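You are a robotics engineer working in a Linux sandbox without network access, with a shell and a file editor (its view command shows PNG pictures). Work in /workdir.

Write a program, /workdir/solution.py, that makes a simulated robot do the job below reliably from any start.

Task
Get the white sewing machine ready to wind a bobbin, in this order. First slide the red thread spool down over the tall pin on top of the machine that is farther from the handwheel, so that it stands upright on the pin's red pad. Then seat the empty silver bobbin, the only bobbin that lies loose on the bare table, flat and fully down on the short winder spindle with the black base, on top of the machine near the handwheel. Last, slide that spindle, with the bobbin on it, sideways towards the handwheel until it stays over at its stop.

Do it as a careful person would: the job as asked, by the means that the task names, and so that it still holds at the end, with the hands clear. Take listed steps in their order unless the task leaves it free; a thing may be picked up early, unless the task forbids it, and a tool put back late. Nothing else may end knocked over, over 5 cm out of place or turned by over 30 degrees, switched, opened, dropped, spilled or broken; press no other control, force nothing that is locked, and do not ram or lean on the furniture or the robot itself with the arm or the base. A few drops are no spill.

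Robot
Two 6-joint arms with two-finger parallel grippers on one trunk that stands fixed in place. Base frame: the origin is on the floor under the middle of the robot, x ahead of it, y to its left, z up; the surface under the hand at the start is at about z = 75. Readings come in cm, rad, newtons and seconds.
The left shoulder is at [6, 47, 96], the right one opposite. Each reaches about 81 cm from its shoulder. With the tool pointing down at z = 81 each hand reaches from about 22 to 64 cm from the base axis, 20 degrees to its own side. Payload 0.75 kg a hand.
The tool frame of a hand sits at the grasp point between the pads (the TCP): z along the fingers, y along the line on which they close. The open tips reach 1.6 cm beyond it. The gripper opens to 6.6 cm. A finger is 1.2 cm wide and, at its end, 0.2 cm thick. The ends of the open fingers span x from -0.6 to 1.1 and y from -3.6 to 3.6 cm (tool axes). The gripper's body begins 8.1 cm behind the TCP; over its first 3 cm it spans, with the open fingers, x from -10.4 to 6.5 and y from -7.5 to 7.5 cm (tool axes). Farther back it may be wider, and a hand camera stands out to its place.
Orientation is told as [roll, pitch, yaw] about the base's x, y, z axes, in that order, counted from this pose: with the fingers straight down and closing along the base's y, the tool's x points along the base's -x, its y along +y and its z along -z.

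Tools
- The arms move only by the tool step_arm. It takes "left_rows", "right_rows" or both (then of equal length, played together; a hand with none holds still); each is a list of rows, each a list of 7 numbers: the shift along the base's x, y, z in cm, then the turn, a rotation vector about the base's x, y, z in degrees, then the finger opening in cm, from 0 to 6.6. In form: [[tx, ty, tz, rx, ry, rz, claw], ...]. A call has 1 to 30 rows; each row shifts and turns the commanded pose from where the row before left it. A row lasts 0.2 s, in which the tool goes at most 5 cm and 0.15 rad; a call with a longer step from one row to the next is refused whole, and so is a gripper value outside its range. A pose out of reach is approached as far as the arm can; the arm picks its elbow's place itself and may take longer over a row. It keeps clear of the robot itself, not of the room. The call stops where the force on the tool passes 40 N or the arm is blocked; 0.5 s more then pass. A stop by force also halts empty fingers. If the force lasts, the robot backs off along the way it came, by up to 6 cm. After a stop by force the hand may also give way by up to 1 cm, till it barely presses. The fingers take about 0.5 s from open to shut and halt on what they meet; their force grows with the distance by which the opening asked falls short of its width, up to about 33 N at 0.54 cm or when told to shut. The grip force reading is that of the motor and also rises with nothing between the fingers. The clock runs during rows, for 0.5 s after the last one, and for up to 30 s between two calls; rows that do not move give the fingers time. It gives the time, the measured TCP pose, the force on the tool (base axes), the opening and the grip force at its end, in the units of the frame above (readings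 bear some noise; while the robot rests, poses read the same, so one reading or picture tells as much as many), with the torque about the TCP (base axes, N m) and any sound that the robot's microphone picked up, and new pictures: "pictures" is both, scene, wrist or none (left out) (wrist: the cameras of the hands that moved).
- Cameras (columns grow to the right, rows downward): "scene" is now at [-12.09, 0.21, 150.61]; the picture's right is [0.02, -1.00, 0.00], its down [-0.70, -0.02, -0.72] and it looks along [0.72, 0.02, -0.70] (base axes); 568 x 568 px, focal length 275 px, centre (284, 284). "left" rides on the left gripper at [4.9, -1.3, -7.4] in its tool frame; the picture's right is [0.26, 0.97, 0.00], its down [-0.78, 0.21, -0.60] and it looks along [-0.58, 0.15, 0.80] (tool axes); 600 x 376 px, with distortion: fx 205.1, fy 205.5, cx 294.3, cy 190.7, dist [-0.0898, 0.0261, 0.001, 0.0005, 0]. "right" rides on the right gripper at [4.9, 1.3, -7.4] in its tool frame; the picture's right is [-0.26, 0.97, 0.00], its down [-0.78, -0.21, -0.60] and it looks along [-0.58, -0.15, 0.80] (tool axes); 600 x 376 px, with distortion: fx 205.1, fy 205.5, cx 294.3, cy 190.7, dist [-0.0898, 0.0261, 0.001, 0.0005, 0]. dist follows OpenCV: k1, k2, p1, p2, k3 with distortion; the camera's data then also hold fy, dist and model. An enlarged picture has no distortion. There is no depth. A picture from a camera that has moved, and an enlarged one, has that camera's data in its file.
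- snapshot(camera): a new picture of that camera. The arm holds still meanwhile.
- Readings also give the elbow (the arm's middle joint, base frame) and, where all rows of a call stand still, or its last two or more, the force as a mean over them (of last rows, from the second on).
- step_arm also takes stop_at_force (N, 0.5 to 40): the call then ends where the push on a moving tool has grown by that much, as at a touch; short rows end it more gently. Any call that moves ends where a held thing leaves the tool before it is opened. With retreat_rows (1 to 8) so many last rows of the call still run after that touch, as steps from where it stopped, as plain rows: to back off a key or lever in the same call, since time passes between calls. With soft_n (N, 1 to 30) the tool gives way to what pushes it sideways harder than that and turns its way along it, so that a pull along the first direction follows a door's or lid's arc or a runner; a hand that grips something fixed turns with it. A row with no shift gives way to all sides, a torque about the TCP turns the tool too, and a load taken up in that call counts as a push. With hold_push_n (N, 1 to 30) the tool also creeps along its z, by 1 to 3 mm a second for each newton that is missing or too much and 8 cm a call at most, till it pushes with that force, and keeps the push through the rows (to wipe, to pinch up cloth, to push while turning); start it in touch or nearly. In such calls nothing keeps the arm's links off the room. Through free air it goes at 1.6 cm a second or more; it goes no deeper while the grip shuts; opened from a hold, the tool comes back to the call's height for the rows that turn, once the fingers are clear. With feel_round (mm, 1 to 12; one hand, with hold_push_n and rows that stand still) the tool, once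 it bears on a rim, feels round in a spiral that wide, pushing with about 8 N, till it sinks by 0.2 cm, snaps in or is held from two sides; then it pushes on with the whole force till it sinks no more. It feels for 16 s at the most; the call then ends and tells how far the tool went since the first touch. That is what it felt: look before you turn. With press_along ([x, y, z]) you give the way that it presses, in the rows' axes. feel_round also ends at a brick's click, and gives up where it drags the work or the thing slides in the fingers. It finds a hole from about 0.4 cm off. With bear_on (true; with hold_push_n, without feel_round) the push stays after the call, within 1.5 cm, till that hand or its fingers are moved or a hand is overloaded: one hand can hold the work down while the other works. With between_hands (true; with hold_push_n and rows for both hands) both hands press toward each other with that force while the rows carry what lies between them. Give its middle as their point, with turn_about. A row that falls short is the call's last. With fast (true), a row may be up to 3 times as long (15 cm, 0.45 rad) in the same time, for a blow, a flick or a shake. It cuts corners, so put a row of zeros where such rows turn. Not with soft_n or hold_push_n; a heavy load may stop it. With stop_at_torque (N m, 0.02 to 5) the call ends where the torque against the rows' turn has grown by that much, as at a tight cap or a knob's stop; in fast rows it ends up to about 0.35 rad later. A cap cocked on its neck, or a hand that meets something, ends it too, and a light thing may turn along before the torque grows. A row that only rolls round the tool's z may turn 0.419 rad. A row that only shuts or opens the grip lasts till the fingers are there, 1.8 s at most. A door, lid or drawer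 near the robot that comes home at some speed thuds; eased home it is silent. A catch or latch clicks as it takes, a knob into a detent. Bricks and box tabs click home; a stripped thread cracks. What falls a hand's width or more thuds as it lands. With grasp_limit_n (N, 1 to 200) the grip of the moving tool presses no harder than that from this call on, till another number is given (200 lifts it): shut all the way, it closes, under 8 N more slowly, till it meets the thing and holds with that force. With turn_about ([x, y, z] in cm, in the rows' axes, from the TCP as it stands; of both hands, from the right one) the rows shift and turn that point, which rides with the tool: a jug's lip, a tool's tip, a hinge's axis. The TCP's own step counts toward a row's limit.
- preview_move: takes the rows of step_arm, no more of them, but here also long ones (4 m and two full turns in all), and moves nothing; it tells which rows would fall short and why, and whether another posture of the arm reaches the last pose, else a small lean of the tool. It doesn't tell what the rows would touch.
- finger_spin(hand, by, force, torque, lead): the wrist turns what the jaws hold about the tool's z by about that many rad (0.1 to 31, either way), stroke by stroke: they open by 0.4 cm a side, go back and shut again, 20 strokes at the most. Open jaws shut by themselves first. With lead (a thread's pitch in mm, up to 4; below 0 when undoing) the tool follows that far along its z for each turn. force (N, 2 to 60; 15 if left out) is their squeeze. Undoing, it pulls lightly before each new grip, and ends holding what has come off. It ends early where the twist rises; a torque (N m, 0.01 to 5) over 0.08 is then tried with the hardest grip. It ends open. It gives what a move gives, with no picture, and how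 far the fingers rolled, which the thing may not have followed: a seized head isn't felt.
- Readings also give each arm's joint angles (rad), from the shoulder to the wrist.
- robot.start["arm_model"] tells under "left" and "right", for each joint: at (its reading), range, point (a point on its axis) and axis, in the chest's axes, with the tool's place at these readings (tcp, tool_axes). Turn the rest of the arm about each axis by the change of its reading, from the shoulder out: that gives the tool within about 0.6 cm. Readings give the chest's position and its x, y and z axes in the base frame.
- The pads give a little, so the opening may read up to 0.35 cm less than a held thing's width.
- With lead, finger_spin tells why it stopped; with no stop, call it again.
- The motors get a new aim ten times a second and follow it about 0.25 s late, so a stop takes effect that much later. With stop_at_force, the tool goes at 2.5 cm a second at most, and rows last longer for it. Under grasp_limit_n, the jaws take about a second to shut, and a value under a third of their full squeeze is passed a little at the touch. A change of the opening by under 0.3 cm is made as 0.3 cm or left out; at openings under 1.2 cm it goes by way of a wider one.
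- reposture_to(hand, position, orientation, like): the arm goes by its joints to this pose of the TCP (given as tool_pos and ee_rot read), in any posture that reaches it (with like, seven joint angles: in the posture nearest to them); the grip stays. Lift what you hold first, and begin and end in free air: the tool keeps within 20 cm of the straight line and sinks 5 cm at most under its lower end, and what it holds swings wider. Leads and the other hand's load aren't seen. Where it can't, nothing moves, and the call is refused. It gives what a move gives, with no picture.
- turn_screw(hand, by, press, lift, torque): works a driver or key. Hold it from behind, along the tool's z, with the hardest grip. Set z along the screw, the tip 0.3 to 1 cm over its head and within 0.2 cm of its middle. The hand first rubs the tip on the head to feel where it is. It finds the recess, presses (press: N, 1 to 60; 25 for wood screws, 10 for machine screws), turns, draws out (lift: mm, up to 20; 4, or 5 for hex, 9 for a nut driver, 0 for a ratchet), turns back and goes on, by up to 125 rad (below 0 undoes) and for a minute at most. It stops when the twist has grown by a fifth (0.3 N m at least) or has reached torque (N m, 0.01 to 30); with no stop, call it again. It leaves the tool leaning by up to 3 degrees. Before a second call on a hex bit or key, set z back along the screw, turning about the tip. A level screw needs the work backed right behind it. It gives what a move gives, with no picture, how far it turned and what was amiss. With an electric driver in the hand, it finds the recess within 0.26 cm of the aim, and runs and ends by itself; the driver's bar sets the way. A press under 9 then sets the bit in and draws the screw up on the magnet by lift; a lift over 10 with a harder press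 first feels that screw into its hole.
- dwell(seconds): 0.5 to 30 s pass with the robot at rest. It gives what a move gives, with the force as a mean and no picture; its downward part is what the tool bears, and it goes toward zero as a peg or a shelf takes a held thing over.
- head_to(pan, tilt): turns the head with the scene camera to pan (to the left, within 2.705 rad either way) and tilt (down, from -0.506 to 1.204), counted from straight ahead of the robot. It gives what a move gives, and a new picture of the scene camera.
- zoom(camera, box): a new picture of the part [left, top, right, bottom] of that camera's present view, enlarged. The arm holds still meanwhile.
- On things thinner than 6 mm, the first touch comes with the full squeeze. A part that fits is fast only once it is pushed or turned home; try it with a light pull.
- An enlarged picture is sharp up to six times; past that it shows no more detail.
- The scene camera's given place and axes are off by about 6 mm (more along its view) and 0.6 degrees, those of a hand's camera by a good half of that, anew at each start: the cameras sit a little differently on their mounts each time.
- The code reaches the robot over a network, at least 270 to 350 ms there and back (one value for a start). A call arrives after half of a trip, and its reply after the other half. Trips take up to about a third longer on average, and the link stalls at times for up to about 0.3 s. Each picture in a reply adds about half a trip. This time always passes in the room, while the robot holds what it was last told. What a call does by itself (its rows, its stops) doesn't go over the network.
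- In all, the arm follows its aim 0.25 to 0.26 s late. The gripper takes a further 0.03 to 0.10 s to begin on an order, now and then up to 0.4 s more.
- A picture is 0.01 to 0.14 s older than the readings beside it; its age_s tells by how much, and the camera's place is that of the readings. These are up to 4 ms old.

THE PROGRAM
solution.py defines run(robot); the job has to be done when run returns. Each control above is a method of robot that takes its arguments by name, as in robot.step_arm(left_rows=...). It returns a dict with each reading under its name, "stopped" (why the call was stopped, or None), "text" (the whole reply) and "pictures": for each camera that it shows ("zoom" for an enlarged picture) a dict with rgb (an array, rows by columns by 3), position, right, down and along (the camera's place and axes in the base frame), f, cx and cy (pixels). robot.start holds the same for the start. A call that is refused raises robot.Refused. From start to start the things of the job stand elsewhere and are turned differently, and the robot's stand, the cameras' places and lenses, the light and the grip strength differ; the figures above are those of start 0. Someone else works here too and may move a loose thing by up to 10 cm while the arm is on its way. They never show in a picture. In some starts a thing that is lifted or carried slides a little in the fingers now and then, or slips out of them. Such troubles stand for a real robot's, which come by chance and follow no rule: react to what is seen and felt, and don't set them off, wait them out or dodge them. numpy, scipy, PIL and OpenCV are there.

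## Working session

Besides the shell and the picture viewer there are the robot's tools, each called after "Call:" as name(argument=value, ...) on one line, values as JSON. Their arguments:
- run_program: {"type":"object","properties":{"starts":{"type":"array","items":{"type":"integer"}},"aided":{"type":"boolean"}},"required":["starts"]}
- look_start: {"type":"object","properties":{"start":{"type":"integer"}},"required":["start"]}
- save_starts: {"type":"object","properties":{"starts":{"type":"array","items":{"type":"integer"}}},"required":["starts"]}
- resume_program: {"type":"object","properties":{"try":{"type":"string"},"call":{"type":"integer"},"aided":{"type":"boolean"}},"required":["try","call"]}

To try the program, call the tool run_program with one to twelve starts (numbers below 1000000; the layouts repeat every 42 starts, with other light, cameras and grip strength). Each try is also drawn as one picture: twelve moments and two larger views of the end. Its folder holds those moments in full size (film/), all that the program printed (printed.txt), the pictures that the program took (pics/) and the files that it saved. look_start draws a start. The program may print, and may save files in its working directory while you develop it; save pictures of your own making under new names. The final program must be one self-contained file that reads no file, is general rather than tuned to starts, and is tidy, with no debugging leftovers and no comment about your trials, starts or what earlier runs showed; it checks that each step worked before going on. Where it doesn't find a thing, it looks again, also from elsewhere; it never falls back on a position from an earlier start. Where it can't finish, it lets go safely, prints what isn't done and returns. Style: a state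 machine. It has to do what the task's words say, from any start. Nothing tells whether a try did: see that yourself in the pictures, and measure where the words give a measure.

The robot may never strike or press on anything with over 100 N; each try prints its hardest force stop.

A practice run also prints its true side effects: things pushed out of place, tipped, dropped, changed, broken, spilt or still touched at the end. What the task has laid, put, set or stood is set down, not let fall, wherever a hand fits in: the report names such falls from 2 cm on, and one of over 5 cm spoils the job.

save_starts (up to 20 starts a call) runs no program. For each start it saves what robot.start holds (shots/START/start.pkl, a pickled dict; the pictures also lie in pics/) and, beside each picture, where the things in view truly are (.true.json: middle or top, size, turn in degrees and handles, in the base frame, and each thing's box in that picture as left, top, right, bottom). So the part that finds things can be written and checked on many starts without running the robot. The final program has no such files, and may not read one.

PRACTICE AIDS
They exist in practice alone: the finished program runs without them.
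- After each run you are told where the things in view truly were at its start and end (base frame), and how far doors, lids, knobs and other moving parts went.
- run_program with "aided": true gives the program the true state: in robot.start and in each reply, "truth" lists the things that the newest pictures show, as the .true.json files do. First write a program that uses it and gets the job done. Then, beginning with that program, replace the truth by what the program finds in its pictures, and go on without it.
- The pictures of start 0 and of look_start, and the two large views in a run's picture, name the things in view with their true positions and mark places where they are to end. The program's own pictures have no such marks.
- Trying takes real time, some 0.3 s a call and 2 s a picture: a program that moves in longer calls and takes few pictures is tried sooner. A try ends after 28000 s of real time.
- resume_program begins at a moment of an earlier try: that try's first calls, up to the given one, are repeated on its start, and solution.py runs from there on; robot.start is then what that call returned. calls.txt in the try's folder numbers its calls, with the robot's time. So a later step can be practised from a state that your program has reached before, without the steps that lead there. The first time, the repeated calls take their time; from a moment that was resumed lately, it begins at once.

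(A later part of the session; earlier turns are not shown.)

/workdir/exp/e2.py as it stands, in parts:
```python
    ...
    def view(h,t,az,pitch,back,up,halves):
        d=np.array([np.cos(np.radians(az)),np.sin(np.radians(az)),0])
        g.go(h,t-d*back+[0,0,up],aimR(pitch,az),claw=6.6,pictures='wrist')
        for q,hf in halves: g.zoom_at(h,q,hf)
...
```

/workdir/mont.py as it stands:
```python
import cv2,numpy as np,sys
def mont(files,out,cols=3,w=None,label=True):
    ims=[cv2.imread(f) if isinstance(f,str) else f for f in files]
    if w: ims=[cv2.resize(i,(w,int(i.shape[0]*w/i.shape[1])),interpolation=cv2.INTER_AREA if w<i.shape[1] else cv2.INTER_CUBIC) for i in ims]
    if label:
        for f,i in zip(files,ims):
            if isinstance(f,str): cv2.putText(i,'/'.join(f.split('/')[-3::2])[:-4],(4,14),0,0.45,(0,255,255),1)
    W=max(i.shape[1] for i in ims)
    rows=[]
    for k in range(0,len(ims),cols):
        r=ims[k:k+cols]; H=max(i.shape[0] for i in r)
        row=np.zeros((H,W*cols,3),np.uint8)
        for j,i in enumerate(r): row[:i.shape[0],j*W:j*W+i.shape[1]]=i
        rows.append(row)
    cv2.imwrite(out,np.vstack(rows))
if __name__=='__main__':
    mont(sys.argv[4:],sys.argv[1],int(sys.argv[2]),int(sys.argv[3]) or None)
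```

```bash
cd /workdir && python3 mont.py view/a.png 3 0 shots/21/pics/000_scene.png shots/28/pics/000_scene.png shots/9/pics/000_scene.png shots/36/pics/000_scene.png shots/39/pics/000_scene.png shots/4/pics/000_scene.png
```

```text
(no output)
```

View /workdir/view/a.png

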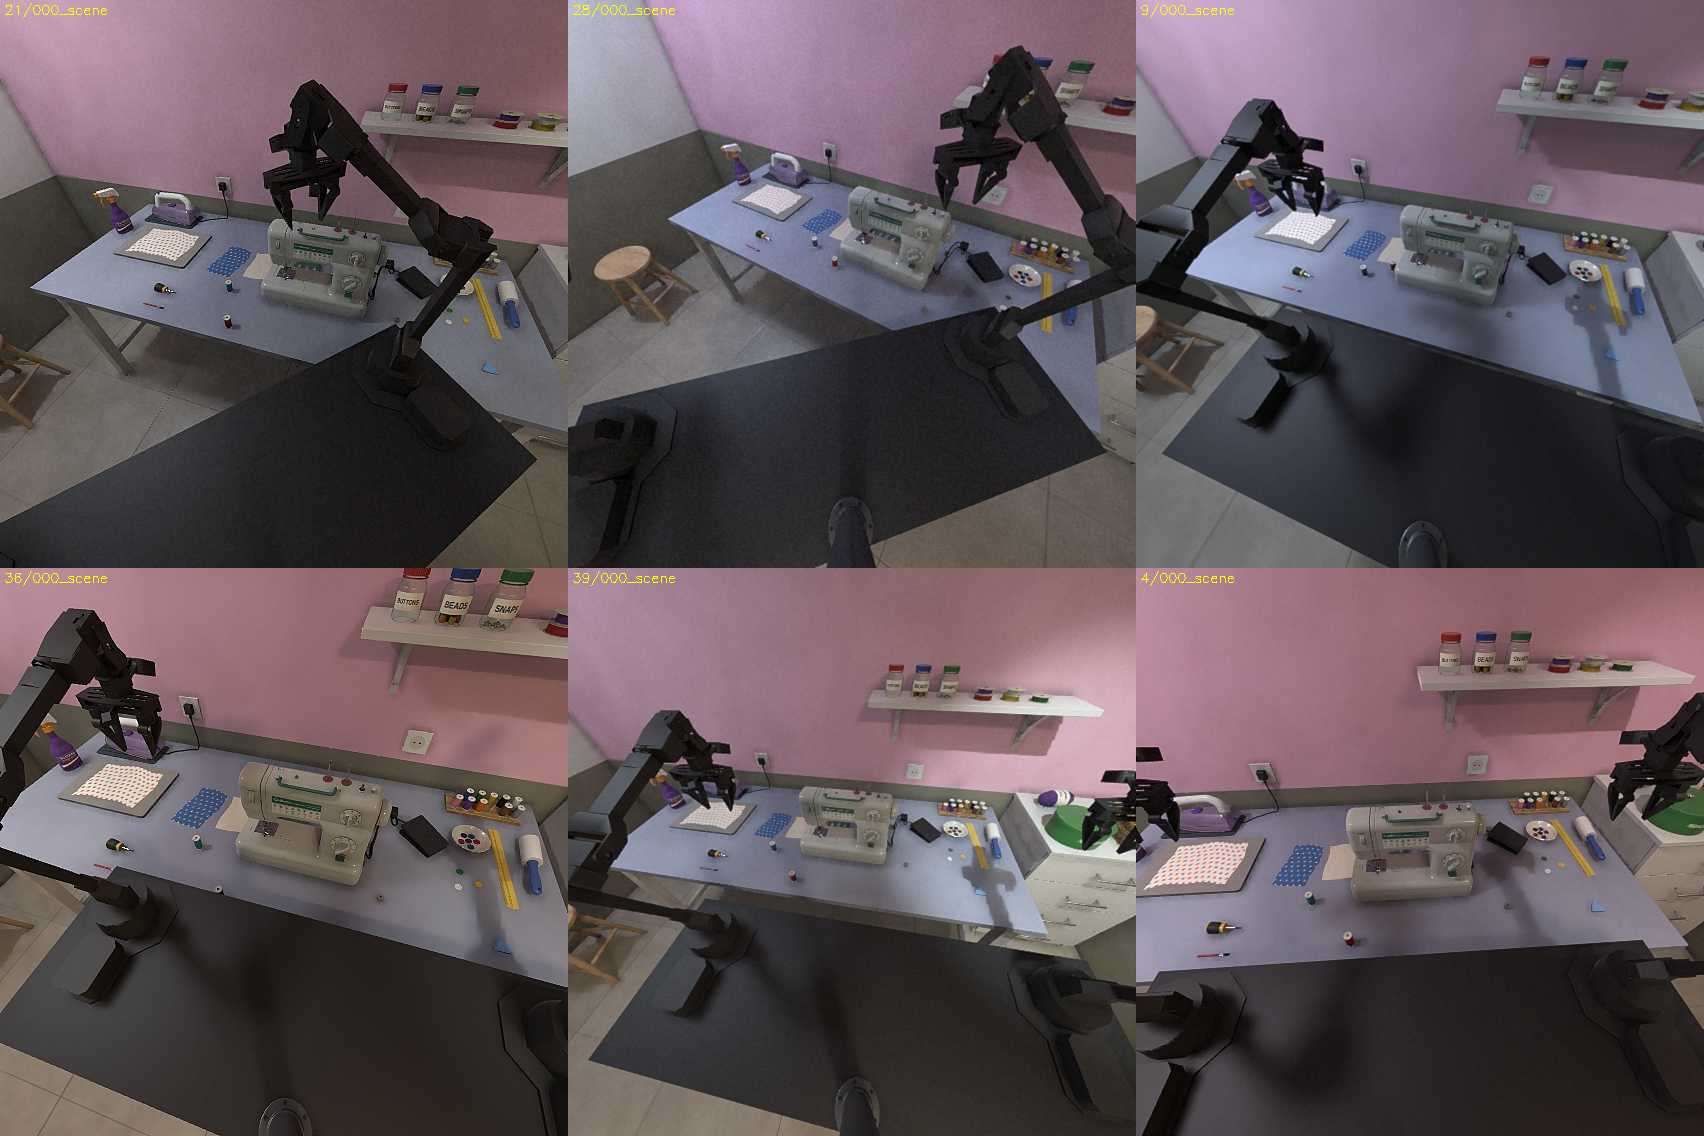

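```bash
cd /workdir && grep -i zoom runs/007_start0/calls.txt | sed -n '7,16p'; for n in 012 013 016 019 022 024 025 031; do python3 -c "
import json,sys
d=json.load(open('runs/007_start0/pics/${n}_zoom.json')); print('$n',{k:v for k,v in d.items() if k not in('position','right','down','along')})"; done; cat runs/007_start0/pics/000_left.json; python3 -c "
import pickle
s=pickle.load(open('shots/0/start.pkl','rb')); print(s.keys()); print({k:(v if k!='rgb' else v.shape) for k,v in s['pictures']['scene'].items()})"
```

```text
12 23.2 s zoom
13 23.6 s zoom
15 25.9 s zoom
17 28.2 s zoom
19 30.9 s zoom
20 31.4 s zoom
22 35.5 s zoom
23 36.0 s zoom
25 39.9 s zoom
27 41.9 s zoom
012 {'f': 1301.2, 'cx': 454.4, 'cy': 734.6, 'age_s': 0.054}
013 {'f': 3548.9, 'cx': 468.6, 'cy': 1531.0, 'age_s': 0.034}
016 {'f': 567.0, 'cx': 404.6, 'cy': 436.6, 'age_s': 0.034}
019 {'f': 379.7, 'cx': 417.2, 'cy': 359.2, 'age_s': 0.054}
022 {'f': 379.0, 'cx': 223.7, 'cy': 381.5, 'age_s': 0.044}
024 {'f': 377.8, 'cx': 339.6, 'cy': 381.5, 'age_s': 0.054}
025 {'f': 204.7, 'cx': 278.6, 'cy': 205.2, 'age_s': 0.024}
031 {'f': 478.9, 'cx': 218.9, 'cy': 354.5, 'age_s': 0.037}
{"position": [25.25, 45.76, 123.19], "right": [-0.2581, 0.9661, 0.0015], "down": [0.7782, 0.207, 0.5928], "along": [0.5725, 0.1542, -0.8054], "f": 205.1, "cx": 294.3, "cy": 190.7, "fy": 205.5, "dist": [-0.0898, 0.0261, 0.001, 0.0005, 0], "model": "radial", "age_s": 0.023}dict_keys(['stopped', 'text', 'time_s', 'left_tool_pos', 'left_ee_rot', 'left_force', 'left_wrist_torque', 'left_finger_gap', 'left_gripper_force', 'left_joint angles', 'left_elbow', 'right_tool_pos', 'right_ee_rot', 'right_force', 'right_wrist_torque', 'right_finger_gap', 'right_gripper_force', 'right_joint angles', 'right_elbow', 'chest position', 'chest axes', 'head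 pan, tilt', 'pictures', 'arm_model'])
{'position': array([-12.09,   0.21, 150.61]), 'right': array([ 0.0247, -0.9997,  0.    ]), 'down': array([-0.6971, -0.0172, -0.7168]), 'along': array([ 0.7166,  0.0177, -0.6973]), 'f': 274.9, 'cx': 284.0, 'cy': 284.0, 'age_s': 0.04, 'rgb': (568, 568, 3)}
```

```bash
cd /workdir && cat exp/e2.py | head -40; python3 - <<'E'
import pickle,numpy as np
L=pickle.load(open('runs/010_start0/log.pkl','rb'))
for t,r,c in L:
    if 'zoom' in t:
        p=r['pictures']['zoom']; print(t,{k:(v if k!='rgb' else v.shape) for k,v in p.items() if k in('f','cx','cy','rgb')})
E
```

```text
def run(robot):
    g=Rig(robot); T=truth(robot.start)
    c=g.cams['scene']
    p=np.array([36,8,128.])
    ray=p-c['position']; ray/=np.linalg.norm(ray)
    z=np.cross(ray,[0,0,1]); z/=np.linalg.norm(z)
    R=np.column_stack([np.cross(ray,z),ray,z])
    g.go('left',[36,25,128],aimR(30,-60))
    g.go('left',p+5*z,R,claw=2.2)
    g.zoom_at('scene',p,60); g.zoom_at('scene',p+4*z,22)
    g.go('left',R=R@rotm([0,0,1],np.pi/2))
    g.zoom_at('scene',p,60); g.zoom_at('scene',p+4*z,22)
    g.go('left',R=R@rotm([0,0,1],-np.pi/2+0.01))
    g.zoom_at('scene',p,60); g.zoom_at('scene',p+4*z,22)
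    pin=T['left spool pin']; w=T['winder bobbin seat']
    def view(h,t,az,pitch,back,up,halves):
        d=np.array([np.cos(np.radians(az)),np.sin(np.radians(az)),0])
        g.go(h,t-d*back+[0,0,up],aimR(pitch,az),claw=6.6,pictures='wrist')
        for q,hf in halves: g.zoom_at(h,q,hf)
    mid=(pin+w)/2+[0,0,2]
    view('left',pin,-50,35,12,12,[(mid,100),(mid+[-4,6,-2],200)])
    view('left',pin,-30,40,4,8,[(mid,150)])
    view('left',pin,-50,30,0,9,[(pin+[0,0,2],150)])
    view('left',pin,-10,70,10,16,[(mid,150),(mid+[-3,4,-2],280)])
    g.go('left',[30,40,120],aimR(60,-20))
    g.zoom_at('scene',mid,35); g.zoom_at('scene',mid+[-4,8,-2],45)
    view('right',w,45,45,8,10,[(mid,120)])
    view('right',w,45,45,1,5,[(w,60),(mid,150)])
    view('right',w,10,45,2,4,[(w,60),(mid,200)])
    view('right',w,10,80,3,8,[(w,60),(mid,250)])
    g.go('right',[30,-35,115],aimR(60,20))
    b=T['empty bobbin']
    view('right',b,45,70,3,10,[(b,50)])
    view('right',b,45,55,2,5,[(b,50)])
    view('right',b,45,45,2,3.5,[(b,50)])
    s=T['thread spool']
    view('left',s,-60,50,5,12,[(s,80)])
    view('left',s,-70,40,4,5,[(s,100)])
    g.save()
zoom left {'f': 386.8, 'cx': 288.2, 'cy': 182.1, 'rgb': (377, 600, 3)}
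zoom right {'f': 386.8, 'cx': 288.2, 'cy': 182.1, 'rgb': (377, 600, 3)}
zoom left {'f': 386.8, 'cx': 288.2, 'cy': 182.1, 'rgb': (377, 600, 3)}
zoom right {'f': 386.8, 'cx': 288.2, 'cy': 182.1, 'rgb': (377, 600, 3)}
zoom left {'f': 386.8, 'cx': 288.2, 'cy': 182.1, 'rgb': (377, 600, 3)}
zoom right {'f': 386.8, 'cx': 288.2, 'cy': 182.1, 'rgb': (377, 600, 3)}
```

```bash
cd /workdir && cat > src/10_geometry.py <<'E'
"""Get the sewing machine ready to wind a bobbin: spool on its pin, bobbin on the winder, winder over.

Lengths are in cm, angles in rad, poses are 4 x 4 matrices in the base frame unless said otherwise.
"""
import itertools
from collections import namedtuple

import cv2
import numpy as np
from scipy.ndimage import gaussian_filter1d
from scipy.spatial import ConvexHull
from scipy.spatial.transform import Rotation

X, Y, Z = np.eye(3)
DEG = np.pi / 180


# ---------------------------------------------------------------- geometry

def unit(v):
    return v / np.maximum(np.linalg.norm(v, axis=-1, keepdims=True), 1e-12)


def rot(vector):
    return Rotation.from_rotvec(vector).as_matrix()


def rotvec(axes):
    return Rotation.from_matrix(axes).as_rotvec()


def frame(place=(0, 0, 0), axes=np.eye(3)):
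    pose = np.eye(4)
    pose[:3, :3], pose[:3, 3] = axes, place
    return pose


def inverse(pose):
    return frame(-pose[:3, :3].T @ pose[:3, 3], pose[:3, :3].T)


def carry(pose, points):
    return np.asarray(points, float) @ pose[:3, :3].T + pose[:3, 3]


def shifted(pose, shift):
    return frame(shift) @ pose


def turned(pose, turn, pivot):
    return frame(pivot, rot(turn)) @ frame(-np.asarray(pivot)) @ pose


def swing(a, b):
    """The shortest turn that takes direction a to direction b."""
    axis = np.cross(a, b)
    return unit(axis) * np.arctan2(np.linalg.norm(axis), a @ b)


def heading(v):
    return np.arctan2(v[1], v[0])


def level(angle):
    return np.array([np.cos(angle), np.sin(angle), 0.0])


class Solid:
    """A convex body, kept as its bounding planes and as points along its edges."""

    def __init__(self, normals, offsets, points):
        self.normals, self.offsets, self.points = normals, offsets, points
        self.low, self.high = points.min(0), points.max(0)

    @classmethod
    def hull(cls, corners, spacing=1.0):
        corners = np.asarray(corners, float)
        hull = ConvexHull(corners)
        planes = np.unique(hull.equations.round(6), axis=0)
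        on = abs(corners @ planes[:, :3].T + planes[:, 3]) < 1e-3
        points = [np.linspace(corners[i], corners[j], 2 + int(np.linalg.norm(corners[i] - corners[j]) / spacing))
                  for i, j in itertools.combinations(hull.vertices, 2) if (on[i] & on[j]).sum() > 1]
        return cls(planes[:, :3], planes[:, 3], np.unique(np.vstack(points).round(6), axis=0))

    @classmethod
    def box(cls, xs, ys, zs, spacing=1.5):
        return cls.hull(list(itertools.product(xs, ys, zs)), spacing)

    @classmethod
    def post(cls, x, y, z0, z1, radius, sides=24):
        rim = [[x, y, 0] + radius * level(a) for a in np.arange(sides) * 2 * np.pi / sides]
        return cls.hull([p + z * Z for p in rim for z in (z0, z1)])

    def at(self, pose):
        normals = self.normals @ pose[:3, :3].T
        return Solid(normals, self.offsets - normals @ pose[:3, 3], carry(pose, self.points))

    def distance(self, points):
        return (points @ self.normals.T + self.offsets).max(-1)

    def clearance(self, other, enough):
        """A lower bound on the gap to another solid, good to know up to `enough`."""
        apart = np.maximum(self.low - other.high, other.low - self.high).max()
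        if apart >= enough:
            return apart
        return min(self.distance(other.points).min(), other.distance(self.points).min())

    def hides(self, eye, points, slack):
        """Which of the points lie behind the solid, grown by `slack`, as seen from the eye."""
        start = self.normals @ eye + self.offsets - slack
        rate = (points - eye) @ self.normals.T
        crossing = -start / np.where(abs(rate) < 1e-9, 1e-9, rate)
        enter = np.where(rate < 0, crossing, 0).max(1)
        leave = np.where(rate >= 0, crossing, 1).min(1)
        return np.maximum(enter, 0) < np.minimum(leave, 1)


def placed(solids, pose):
    return [solid.at(pose) for solid in solids]


def clearance(movers, obstacles, enough=5.0):
    return min([enough] + [a.clearance(b, enough) for a in movers for b in obstacles])
E
cat > src/20_vision.py <<'E'


# ---------------------------------------------------------------- fitting shapes to pictures
#
# A shape is a list of edges. An edge's cue tells how its inner side differs from its outer one:
# 'red' or 'pale' (more or less red), 'dark' or 'bright', or 'any'.

Outline = namedtuple('Outline', 'points tangents inward cues tags')
Fit = namedtuple('Fit', 'pose quality support')
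POLARITY = {'red': (1, 0), 'pale': (-1, 0), 'dark': (0, -1), 'bright': (0, 1), 'any': (0, 0)}


class Ring:
    """A level circle."""

    def __init__(self, x, y, z, radius, cue, count=32, tag=''):
        self.cue, self.tag = cue, tag
        self.out = np.array([level(a) for a in (np.arange(count) + 0.5) * 2 * np.pi / count])
        self.points = [x, y, z] + radius * self.out

    def trace(self, eye):
        return self.points, np.cross(Z, self.out), -self.out


class Flanks:
    """The two sides of an upright cylinder."""

    def __init__(self, x, y, z0, z1, radius, cue, count=10, tag=''):
        self.cue, self.tag, self.radius = cue, tag, radius
        self.axis = np.linspace([x, y, z0], [x, y, z1], 2 * count + 1)[1::2]

    def trace(self, eye):
        to_eye = eye - self.axis[0]
        half = np.arccos(min(1.0, self.radius / np.hypot(*to_eye[:2])))
        out = np.repeat([level(heading(to_eye) + half), level(heading(to_eye) - half)], len(self.axis), axis=0)
        return np.tile(self.axis, (2, 1)) + self.radius * out, np.tile(Z, (len(out), 1)), -out


class Shape:
    def __init__(self, edges, solids):
        self.edges, self.solids = edges, solids

    def outline(self, pose, eye):
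        """The edge points that the shape itself doesn't hide."""
        eye = carry(inverse(pose), eye)
        traces = [edge.trace(eye) for edge in self.edges]
        points, tangents, inward = (np.vstack(part) for part in zip(*traces))
        counts = [len(trace[0]) for trace in traces]
        cues = np.repeat([POLARITY[edge.cue] for edge in self.edges], counts, axis=0)
        tags = np.repeat([edge.tag for edge in self.edges], counts)
        seen = np.ones(len(points), bool)
        for solid in self.solids:
            seen &= ~solid.hides(eye, points, -0.004)
        axes = pose[:3, :3].T
        return Outline(carry(pose, points[seen]), tangents[seen] @ axes, inward[seen] @ axes, cues[seen], tags[seen])


def camera_pose(picture):
    u, _, vt = np.linalg.svd(np.column_stack([picture['right'], picture['down'], picture['along']]))
    return frame(picture['position'], u @ vt)


def tones(rgb):
    """Redness and brightness, both as logarithms so that they hardly depend on the light."""
    rgb = rgb + 8
    return np.stack([np.log(2 * rgb[..., 0] / (rgb[..., 1] + rgb[..., 2])), np.log(rgb.mean(-1))], -1)


class View:
    """An enlarged picture, its camera's pose, and the solids that stand in the way."""

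    def __init__(self, picture, pose, blockers=()):
        self.rgb = picture['rgb'].astype(np.float32)
        self.pose, self.eye, self.blockers = pose, pose[:3, 3], list(blockers)
        self.focal = picture['f']
        self.centre = np.array([picture['cx'], picture['cy']]) - 0.5
        self.size = np.array(self.rgb.shape[1::-1])
        grain = np.median(abs(self.rgb - cv2.blur(self.rgb, (3, 3))))
        self.faint = 0.6 + 0.5 * grain
        self.fields = {}

    def project(self, points):
        local = carry(inverse(self.pose), points)
        return self.focal * local[..., :2] / np.maximum(local[..., 2:], 1e-3) + self.centre

    def ray(self, pixel):
        return unit(self.pose[:3, :3] @ np.append(pixel - self.centre, self.focal))

    def shows(self, points, margin=4):
        pixels = self.project(points)
        seen = ((pixels >= margin) & (pixels < self.size - margin)).all(1)
        for solid in self.blockers:
            seen &= ~solid.hides(self.eye, points, 0.04)
        return seen

    def sample(self, pixels):
        where = pixels.astype(np.float32).reshape(len(pixels), -1, 2)
        colours = cv2.remap(self.rgb, where, None, cv2.INTER_LINEAR, borderMode=cv2.BORDER_REPLICATE)
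        return colours.reshape(pixels.shape[:-1] + (3,))

    def trace(self, shape, pose, clip=True):
        """The shape's outline, with its pixels and their inward normals."""
        line = shape.outline(pose, self.eye)
        if clip:
            seen = self.shows(line.points)
            line = Outline(*(part[seen] for part in line))
        pixels = self.project(line.points)
        normals = unit(self.project(line.points + 0.01 * line.tangents) - pixels)[:, ::-1] * [1, -1]
        side = ((self.project(line.points + 0.01 * line.inward) - pixels) * normals).sum(1)
        return line, pixels, normals * np.where(side < 0, -1, 1)[:, None]

    def nearest_edges(self, pixels, normals, cues, reach):
        """How far along its normal each pixel lies from a fitting edge, and how clear that edge is."""
        steps = np.arange(-reach - 4, reach + 5)
        along = normals[:, ::-1] * [1, -1]
        grid = (pixels[:, None, None] + steps[:, None, None] * normals[:, None, None]
                + np.arange(-2, 3)[:, None] * along[:, None, None])
        profile = self.sample(grid).mean(2)
        slope = np.linalg.norm(gaussian_filter1d(profile, 1.0, axis=1, order=1), axis=2)
        before, peak, after = slope[:, 3:-5], slope[:, 4:-4], slope[:, 5:-3]
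        tone = tones(profile)
        contrast = ((tone[:, 6:-2] - tone[:, 2:-6]) * cues[:, None]).sum(2)
        fitting = np.where(cues.any(1)[:, None], np.clip(contrast / 0.12, 0, 1), 1)
        clear = ((peak >= before) & (peak > after)) * fitting * peak ** 2 / (peak ** 2 + self.faint ** 2)
        offset = steps[4:-4] + np.clip(0.5 * (before - after) / np.minimum(before - 2 * peak + after, -1e-6), -0.5, 0.5)
        best = (clear * peak ** 0.3 * np.exp(-(offset / reach) ** 2)).argmax(1)
        rows = np.arange(len(pixels))
        return offset[rows, best], clear[rows, best]

    def edge_fields(self, shrink):
        """Directions of the edges in redness, in brightness and (as doubled angles) in any colour."""
        if shrink not in self.fields:
            small = cv2.resize(cv2.GaussianBlur(self.rgb, (0, 0), 0.45 * shrink), None, fx=1 / shrink, fy=1 / shrink,
                               interpolation=cv2.INTER_AREA)
            gy, gx = np.gradient(tones(small), axis=(0, 1))
            scale = np.sqrt(gx ** 2 + gy ** 2 + 0.05 ** 2)
            cy, cx = np.gradient(small, axis=(0, 1))
            total = (cx ** 2 + cy ** 2).sum(2) + (2 * self.faint) ** 2
            layers = [*np.moveaxis(gx / scale, 2, 0), *np.moveaxis(gy / scale, 2, 0),
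                      (cx ** 2 - cy ** 2).sum(2) / total, 2 * (cx * cy).sum(2) / total]
            self.fields[shrink] = [cv2.GaussianBlur(layer.astype(np.float32), (0, 0), 0.8) for layer in layers]
        return self.fields[shrink]

    def slide(self, shape, pose, reach, shrink):
        """Slide the shape's outline over the picture: the best match and its shift in pixels."""
        line, pixels, normals = self.trace(shape, pose, clip=False)
        fields = self.edge_fields(shrink)
        span = int(reach / shrink) + 1
        match = np.zeros((2 * span + 1, 2 * span + 1), np.float32)
        height, width = fields[0].shape
        nx, ny = normals.T
        weights = np.column_stack([line.cues * nx[:, None], line.cues * ny[:, None],
                                   np.column_stack([nx * nx - ny * ny, 2 * nx * ny]) * ~line.cues.any(1)[:, None]])
        corners = np.rint(((pixels + 0.5) / shrink - 0.5).clip(-1e4, 1e4)).astype(int) - span
        for (u, v), weight in zip(corners, weights.astype(np.float32)):
            u0, u1, v0, v1 = max(u, 0), min(u + len(match), width), max(v, 0), min(v + len(match), height)
            if u0 < u1 and v0 < v1:
                for k in np.flatnonzero(weight):
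                    match[v0 - v:v1 - v, u0 - u:u1 - u] += weight[k] * fields[k][v0:v1, u0:u1]
        v, u = np.unravel_index(match.argmax(), match.shape)
        return match[v, u] / max(len(pixels), 1), (np.array([u, v]) - span) * shrink

    def refine(self, shape, pose, prior, reaches=(8, 5, 3, 2, 2)):
        """Pull the shape onto the picture's edges, held back by the prior."""
        for reach in reaches:
            line, pixels, normals = self.trace(shape, pose)
            if len(pixels) < 8:
                return Fit(pose, 0.0, {})
            offset, clear = self.nearest_edges(pixels, normals, line.cues, reach)
            arms = line.points - prior.pivot
            moves = [np.cross(axis, arms) for axis in np.eye(3)] + list(np.eye(3))
            rates = np.column_stack([((self.project(line.points + 1e-4 * move) - pixels) * normals).sum(1) / 1e-4
                                     for move in moves])
            strayed, step = prior.departure(pose), np.zeros(6)
            for _ in range(4):
                weight = clear / (1 + ((offset - rates @ step) / (0.3 * reach)) ** 2) ** 2 / 4
                step = np.linalg.solve(rates.T @ (rates * weight[:, None]) + prior.stiffness,
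                                       rates.T @ (weight * offset) - prior.stiffness @ strayed)
            pose = shifted(turned(pose, step[:3], prior.pivot), step[3:])
        found = clear * np.exp(-((offset - rates @ step) / 1.2) ** 2)
        return Fit(pose, found.mean(), {tag: found[line.tags == tag].mean() for tag in set(line.tags)})

    def locate(self, shape, guesses, prior, reach, shrink=2, tries=3):
        """Search round each guess, `reach` pixels wide, and refine the likeliest."""
        matches = sorted(((*self.slide(shape, guess, reach, shrink), guess) for guess in guesses), key=lambda m: -m[0])
        fits = []
        for _, shift, guess in matches[:tries]:
            middle = shape.outline(guess, self.eye).points.mean(0)
            turn = swing(unit(middle - self.eye), self.ray(self.project(middle) + shift))
            fits.append(self.refine(shape, turned(guess, turn, self.eye), prior))
        return max(fits, key=lambda fit: fit.quality)


class Prior:
    """What is known of a pose: how far it may be turned about a pivot, and shifted, along the given axes."""

    def __init__(self, pose, turn, shift, pivot=None, axes=np.eye(3)):
        self.pose = pose
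        self.pivot = pose[:3, 3] if pivot is None else pivot
        self.stiffness = np.zeros((6, 6))
        for k, spread in ((0, turn), (3, shift)):
            self.stiffness[k:k + 3, k:k + 3] = axes @ np.diag(1 / (np.ones(3) * spread) ** 2) @ axes.T

    def departure(self, pose):
        change = pose @ inverse(self.pose)
        return np.append(rotvec(change[:3, :3]), carry(change, self.pivot) - self.pivot)
E
cat > src/30_shapes.py <<'E'


# ---------------------------------------------------------------- the things

TABLE = 75.0

# Spool and bobbin: the origin is in the middle, z runs along the hole.
SPOOL_HALF, SPOOL_RADIUS, THREAD_RADIUS = 2.4, 1.2, 1.12
BOBBIN_HALF, BOBBIN_RADIUS = 0.575, 1.025


def spool_shape(thread, flange):
    inner = SPOOL_HALF - 0.2
    edges = [Flanks(0, 0, -inner, inner, THREAD_RADIUS, thread, 20, 'thread')]
    solids = [Solid.post(0, 0, -inner, inner, THREAD_RADIUS)]
    for end in (-1, 1):
        edges += [Ring(0, 0, end * SPOOL_HALF, SPOOL_RADIUS, 'any', 32, 'rim'),
                  Ring(0, 0, end * inner, THREAD_RADIUS, thread, 32, 'junction'),
                  Ring(0, 0, end * inner, SPOOL_RADIUS, flange, 32, 'under'),
                  Ring(0, 0, end * SPOOL_HALF, 0.35, 'dark', 12, 'hole')]
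        solids.append(Solid.post(0, 0, end * inner, end * SPOOL_HALF, SPOOL_RADIUS))
    return Shape(edges, solids)
E
cat > dev.py <<'E'
"""dev helpers: load production parts, draw overlays"""
import glob,pickle,sys
from mont import mont
for _f in sorted(glob.glob('/workdir/src/[0-8]*.py')): exec(compile(open(_f).read(),_f,'exec'),globals())
np.set_printoptions(precision=3,suppress=True,linewidth=160)
def overlay(view,items,scale=1,crop=None,gain=1.5,text=''):
    im=np.clip(view.rgb[:,:,::-1]*gain,0,255).astype(np.uint8)
    o=np.zeros(2)
    if crop is not None:
        c=np.array(crop).astype(int); im=im[max(c[1],0):c[3],max(c[0],0):c[2]]; o=np.maximum(c[:2],0)
    im=cv2.resize(im,None,fx=scale,fy=scale,interpolation=cv2.INTER_CUBIC)
    for shape,pose,col in items:
        line,px,n=view.trace(shape,pose)
        for p in px: cv2.circle(im,tuple((((p-o+.5)*scale-.5)*16).astype(int).tolist()),16,col,-1,cv2.LINE_AA,4)
    if text: cv2.putText(im,text,(4,14),0,0.45,(0,255,255),1)
    return im
def load(run): return pickle.load(open(f'/workdir/runs/{run}/log.pkl','rb'))
E
python3 - <<'E'
from dev import *
L=load('007_start0')
ims=[]
for i,cr in ((44,(300,-1,500,130)),(44,(280,280,480,377)),(42,(260,190,460,330)),(38,(130,100,370,320))):
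    p=L[i][1]['pictures']['zoom']; v=View(p,camera_pose(p)); print(v.faint)
    ims.append(overlay(v,[],4,cr,2.2))
mont(ims,'view/a.png',2)
E
```

```text
1.1555554
1.1555554
1.1555554
0.8222214
```

View /workdir/view/a.png

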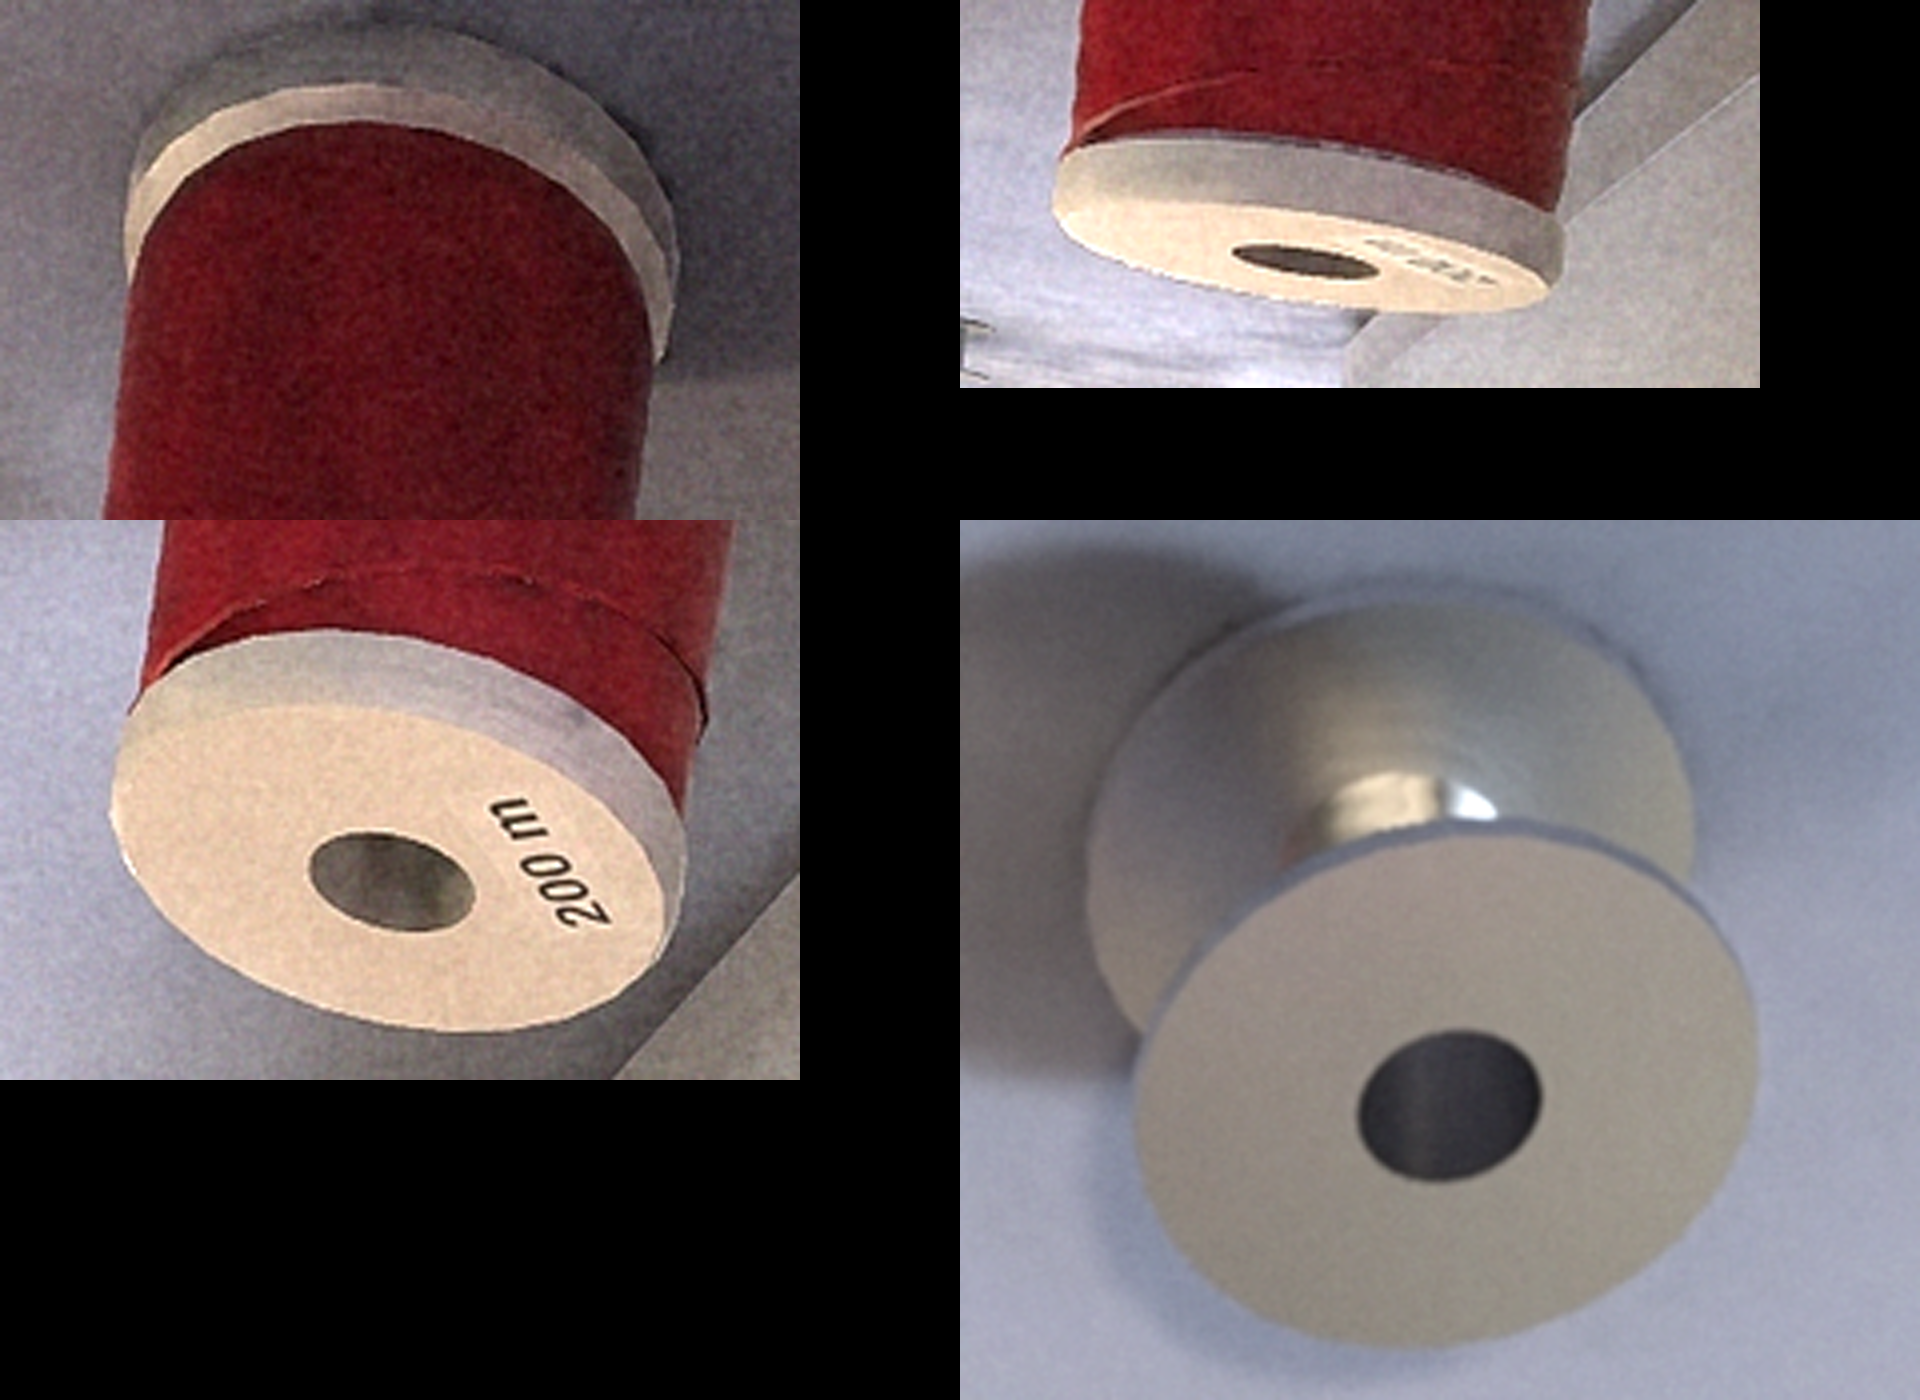

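```bash
cd /workdir && cat > src/30_shapes.py <<'E'


# ---------------------------------------------------------------- the things

TABLE = 75.0

# Spool and bobbin: the origin is in the middle, z runs along the hole.
SPOOL_HALF, SPOOL_RADIUS = 2.4, 1.2
BOBBIN_HALF, BOBBIN_RADIUS = 0.575, 1.025


def spool_shape(thread, flange, d=(1.14, 2.18, 1.15, 1.05, 0.35, 1.6)):
    THREAD, inner, face, neck, hole, belly = d
    edges = [Flanks(0, 0, -belly, belly, THREAD, thread, 20, 'thread')]
    solids = [Solid.post(0, 0, -belly, belly, THREAD), Solid.post(0, 0, -inner, inner, neck)]
    for end in (-1, 1):
        edges += [Ring(0, 0, end * SPOOL_HALF, face, 'any', 32, 'face'),
                  Ring(0, 0, end * inner, neck, thread, 32, 'neck'),
                  Ring(0, 0, end * inner, SPOOL_RADIUS, 'any', 32, 'rim'),
                  Ring(0, 0, end * SPOOL_HALF, hole, 'dark', 12, 'hole')]
        solids.append(Solid.post(0, 0, end * inner, end * SPOOL_HALF, SPOOL_RADIUS, face))
    return Shape(edges, solids)


def bobbin_shape(d=(0.5, 0.31, 0.42)):
    inner, hole, hub = d
    edges, solids = [], [Solid.post(0, 0, -inner, inner, hub)]
    for end in (-1, 1):
        edges += [Ring(0, 0, end * BOBBIN_HALF, BOBBIN_RADIUS, 'any', 40, 'face'),
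                  Ring(0, 0, end * inner, BOBBIN_RADIUS, 'any', 32, 'rim'),
                  Ring(0, 0, end * BOBBIN_HALF, hole, 'dark', 20, 'hole')]
        solids.append(Solid.post(0, 0, end * inner, end * BOBBIN_HALF, BOBBIN_RADIUS))
    return Shape(edges, solids)


# The machine: the origin is on the pad of the pin far from the handwheel, x to the back, -y to the handwheel.
PAD_HEIGHT, PIN_LENGTH = 104.6, 5.2
PINS = (0.0, -4.6)
SEAT = np.array([-1.8, -8.6, 0.3])
SPINDLE_LENGTH, WINDER_TRAVEL = 1.45, 0.8
STOP = (-1.8, -11.3)


def pin_shape(y):
    return Shape([Ring(0, y, -0.03, 1.3, 'red', 40, 'pad'), Flanks(0, y, 0.3, PIN_LENGTH, 0.235, 'any', 12, 'pin'),
                  Ring(0, y, PIN_LENGTH, 0.235, 'any', 8, 'tip')],
                 [Solid.post(0, y, 0, PIN_LENGTH, 0.235)])


def winder_shape(y):
    x = SEAT[0]
    return Shape([Ring(x, y, 0.24, 0.68, 'dark', 28, 'base'), Flanks(x, y, 0.6, 1.49, 0.275, 'any', 6, 'spindle'),
                  Ring(x, y, 1.75, 0.19, 'any', 8, 'point')],
                 [Solid.post(x, y, 0.3, 1.49, 0.275), Solid.post(x, y, 1.49, 1.75, 0.275, 0.19)])


def joined(*shapes):
    return Shape([edge for shape in shapes for edge in shape.edges], [s for shape in shapes for s in shape.solids])


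SPOOL, BOBBIN = spool_shape('red', 'pale'), bobbin_shape()
TOP = joined(pin_shape(PINS[0]), pin_shape(PINS[1]), winder_shape(SEAT[1]))
E
python3 - <<'E'
import re
s=open('src/10_geometry.py').read()
s=s.replace('''    def post(cls, x, y, z0, z1, radius, sides=24):
        rim = [[x, y, 0] + radius * level(a) for a in np.arange(sides) * 2 * np.pi / sides]
        return cls.hull([p + z * Z for p in rim for z in (z0, z1)])
''','''    def post(cls, x, y, z0, z1, radius, end_radius=None, sides=24):
        rim = np.array([level(a) for a in np.arange(sides) * 2 * np.pi / sides])
        return cls.hull(np.vstack([[x, y, z0] + radius * rim, [x, y, z1] + (end_radius or radius) * rim]))
''')
open('src/10_geometry.py','w').write(s)
E
cat > t1.py <<'E'
from dev import *
import time
L=load('007_start0')
ims=[]
M=frame([45.1,-1.8,104.6])
for i,shape,T in ((42,SPOOL,frame([31.1,18.2,77.4])),(44,SPOOL,frame([31.1,18.2,77.4])),(36,BOBBIN,frame([27.2,-23.7,75.575])),(38,BOBBIN,frame([27.2,-23.7,75.575])),(40,BOBBIN,frame([27.2,-23.7,75.575])),(11,TOP,M),(14,TOP,M),(18,TOP,M),(24,TOP,M),(27,TOP,M),(33,TOP,M),(21,TOP,M)):
    p=L[i][1]['pictures']['zoom']; v=View(p,camera_pose(p))
    t=time.time()
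    mid=shape.outline(T,v.eye).points.mean(0); ray=unit(mid-v.eye); D=np.linalg.norm(mid-v.eye)
    G=[turned(shifted(T,ray*D*s),ray*a*DEG,mid) for s in(-.08,-.04,0,.04,.08) for a in(-6,-3,0,3,6)]
    f=v.locate(shape,G,Prior(T,5*DEG,2.0),0.2*v.focal,shrink=3)
    print(i,round(time.time()-t,2),round(f.quality,2),f.pose[:3,3]-T[:3,3],rotvec(f.pose[:3,:3])/DEG,{str(k):round(float(x),2) for k,x in f.support.items()})
    ims.append(overlay(v,[(shape,f.pose,(0,255,0))],1,(0,100,568,477) if i==21 else None,text=str(i)))
mont(ims,'view/a.png',3)
E
python3 t1.py
```

```text
42 0.1 0.82 [1.121 1.169 0.536] [-0.331  0.303 -0.   ] {'thread': 0.9, 'rim': 0.62, 'face': 0.82, 'hole': 0.9, 'neck': 0.87}
44 0.1 0.49 [1.437 0.837 0.231] [-0.642 -0.432 -0.002] {'thread': 0.47, 'face': 0.64, 'rim': 0.35, 'hole': 0.9, 'neck': 0.13}
36 0.1 0.75 [ 0.845 -0.492 -0.503] [-2.976 -2.089  0.   ] {'face': 0.82, 'hole': 0.86, 'rim': 0.57}
38 0.11 0.8 [ 0.907 -0.285 -0.456] [-3.537 -2.801 -0.   ] {'face': 0.83, 'hole': 0.84, 'rim': 0.71}
40 0.11 0.8 [ 0.958 -0.233 -0.459] [-3.54  -2.933 -0.   ] {'face': 0.82, 'hole': 0.81, 'rim': 0.75}
11 0.12 0.76 [-0.297  0.402  0.75 ] [-3.128  1.229  1.386] {'base': 0.55, 'pad': 0.77, 'point': 0.44, 'spindle': 0.95, 'pin': 0.91, 'tip': 0.63}
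14 0.11 0.78 [-0.373  0.285 -0.035] [-2.941  0.529  0.137] {'base': 0.67, 'pad': 0.83, 'point': 0.93, 'spindle': 0.88, 'pin': 0.82, 'tip': 0.42}
18 0.11 0.84 [-0.481 -0.28   0.329] [-2.121  0.63  -0.675] {'base': 0.77, 'pad': 0.97, 'point': 0.81, 'spindle': 0.58, 'pin': 0.87, 'tip': 0.43}
24 0.11 0.76 [ 0.544 -0.684 -1.123] [-4.947 -3.222  3.281] {'base': 0.83, 'pad': 0.87, 'point': 0.46, 'spindle': 0.69, 'pin': 0.78, 'tip': 0.3}
27 0.11 0.68 [ 0.358 -0.281 -1.103] [-4.798 -3.411  3.873] {'base': 0.72, 'pad': 0.79, 'point': 0.76, 'spindle': 0.75, 'pin': 0.54, 'tip': 0.34}
33 0.1 0.62 [ 0.15  -0.829 -0.792] [-3.766 -0.477  3.765] {'base': 0.92, 'pad': 0.66, 'point': 0.53, 'spindle': 0.67, 'pin': 0.5, 'tip': 0.39}
21 0.22 0.83 [0.022 0.306 0.957] [-0.287 -1.193  0.093] {'base': 0.71, 'pad': 0.98, 'point': 0.51, 'spindle': 0.91, 'pin': 0.84, 'tip': 0.33}
```

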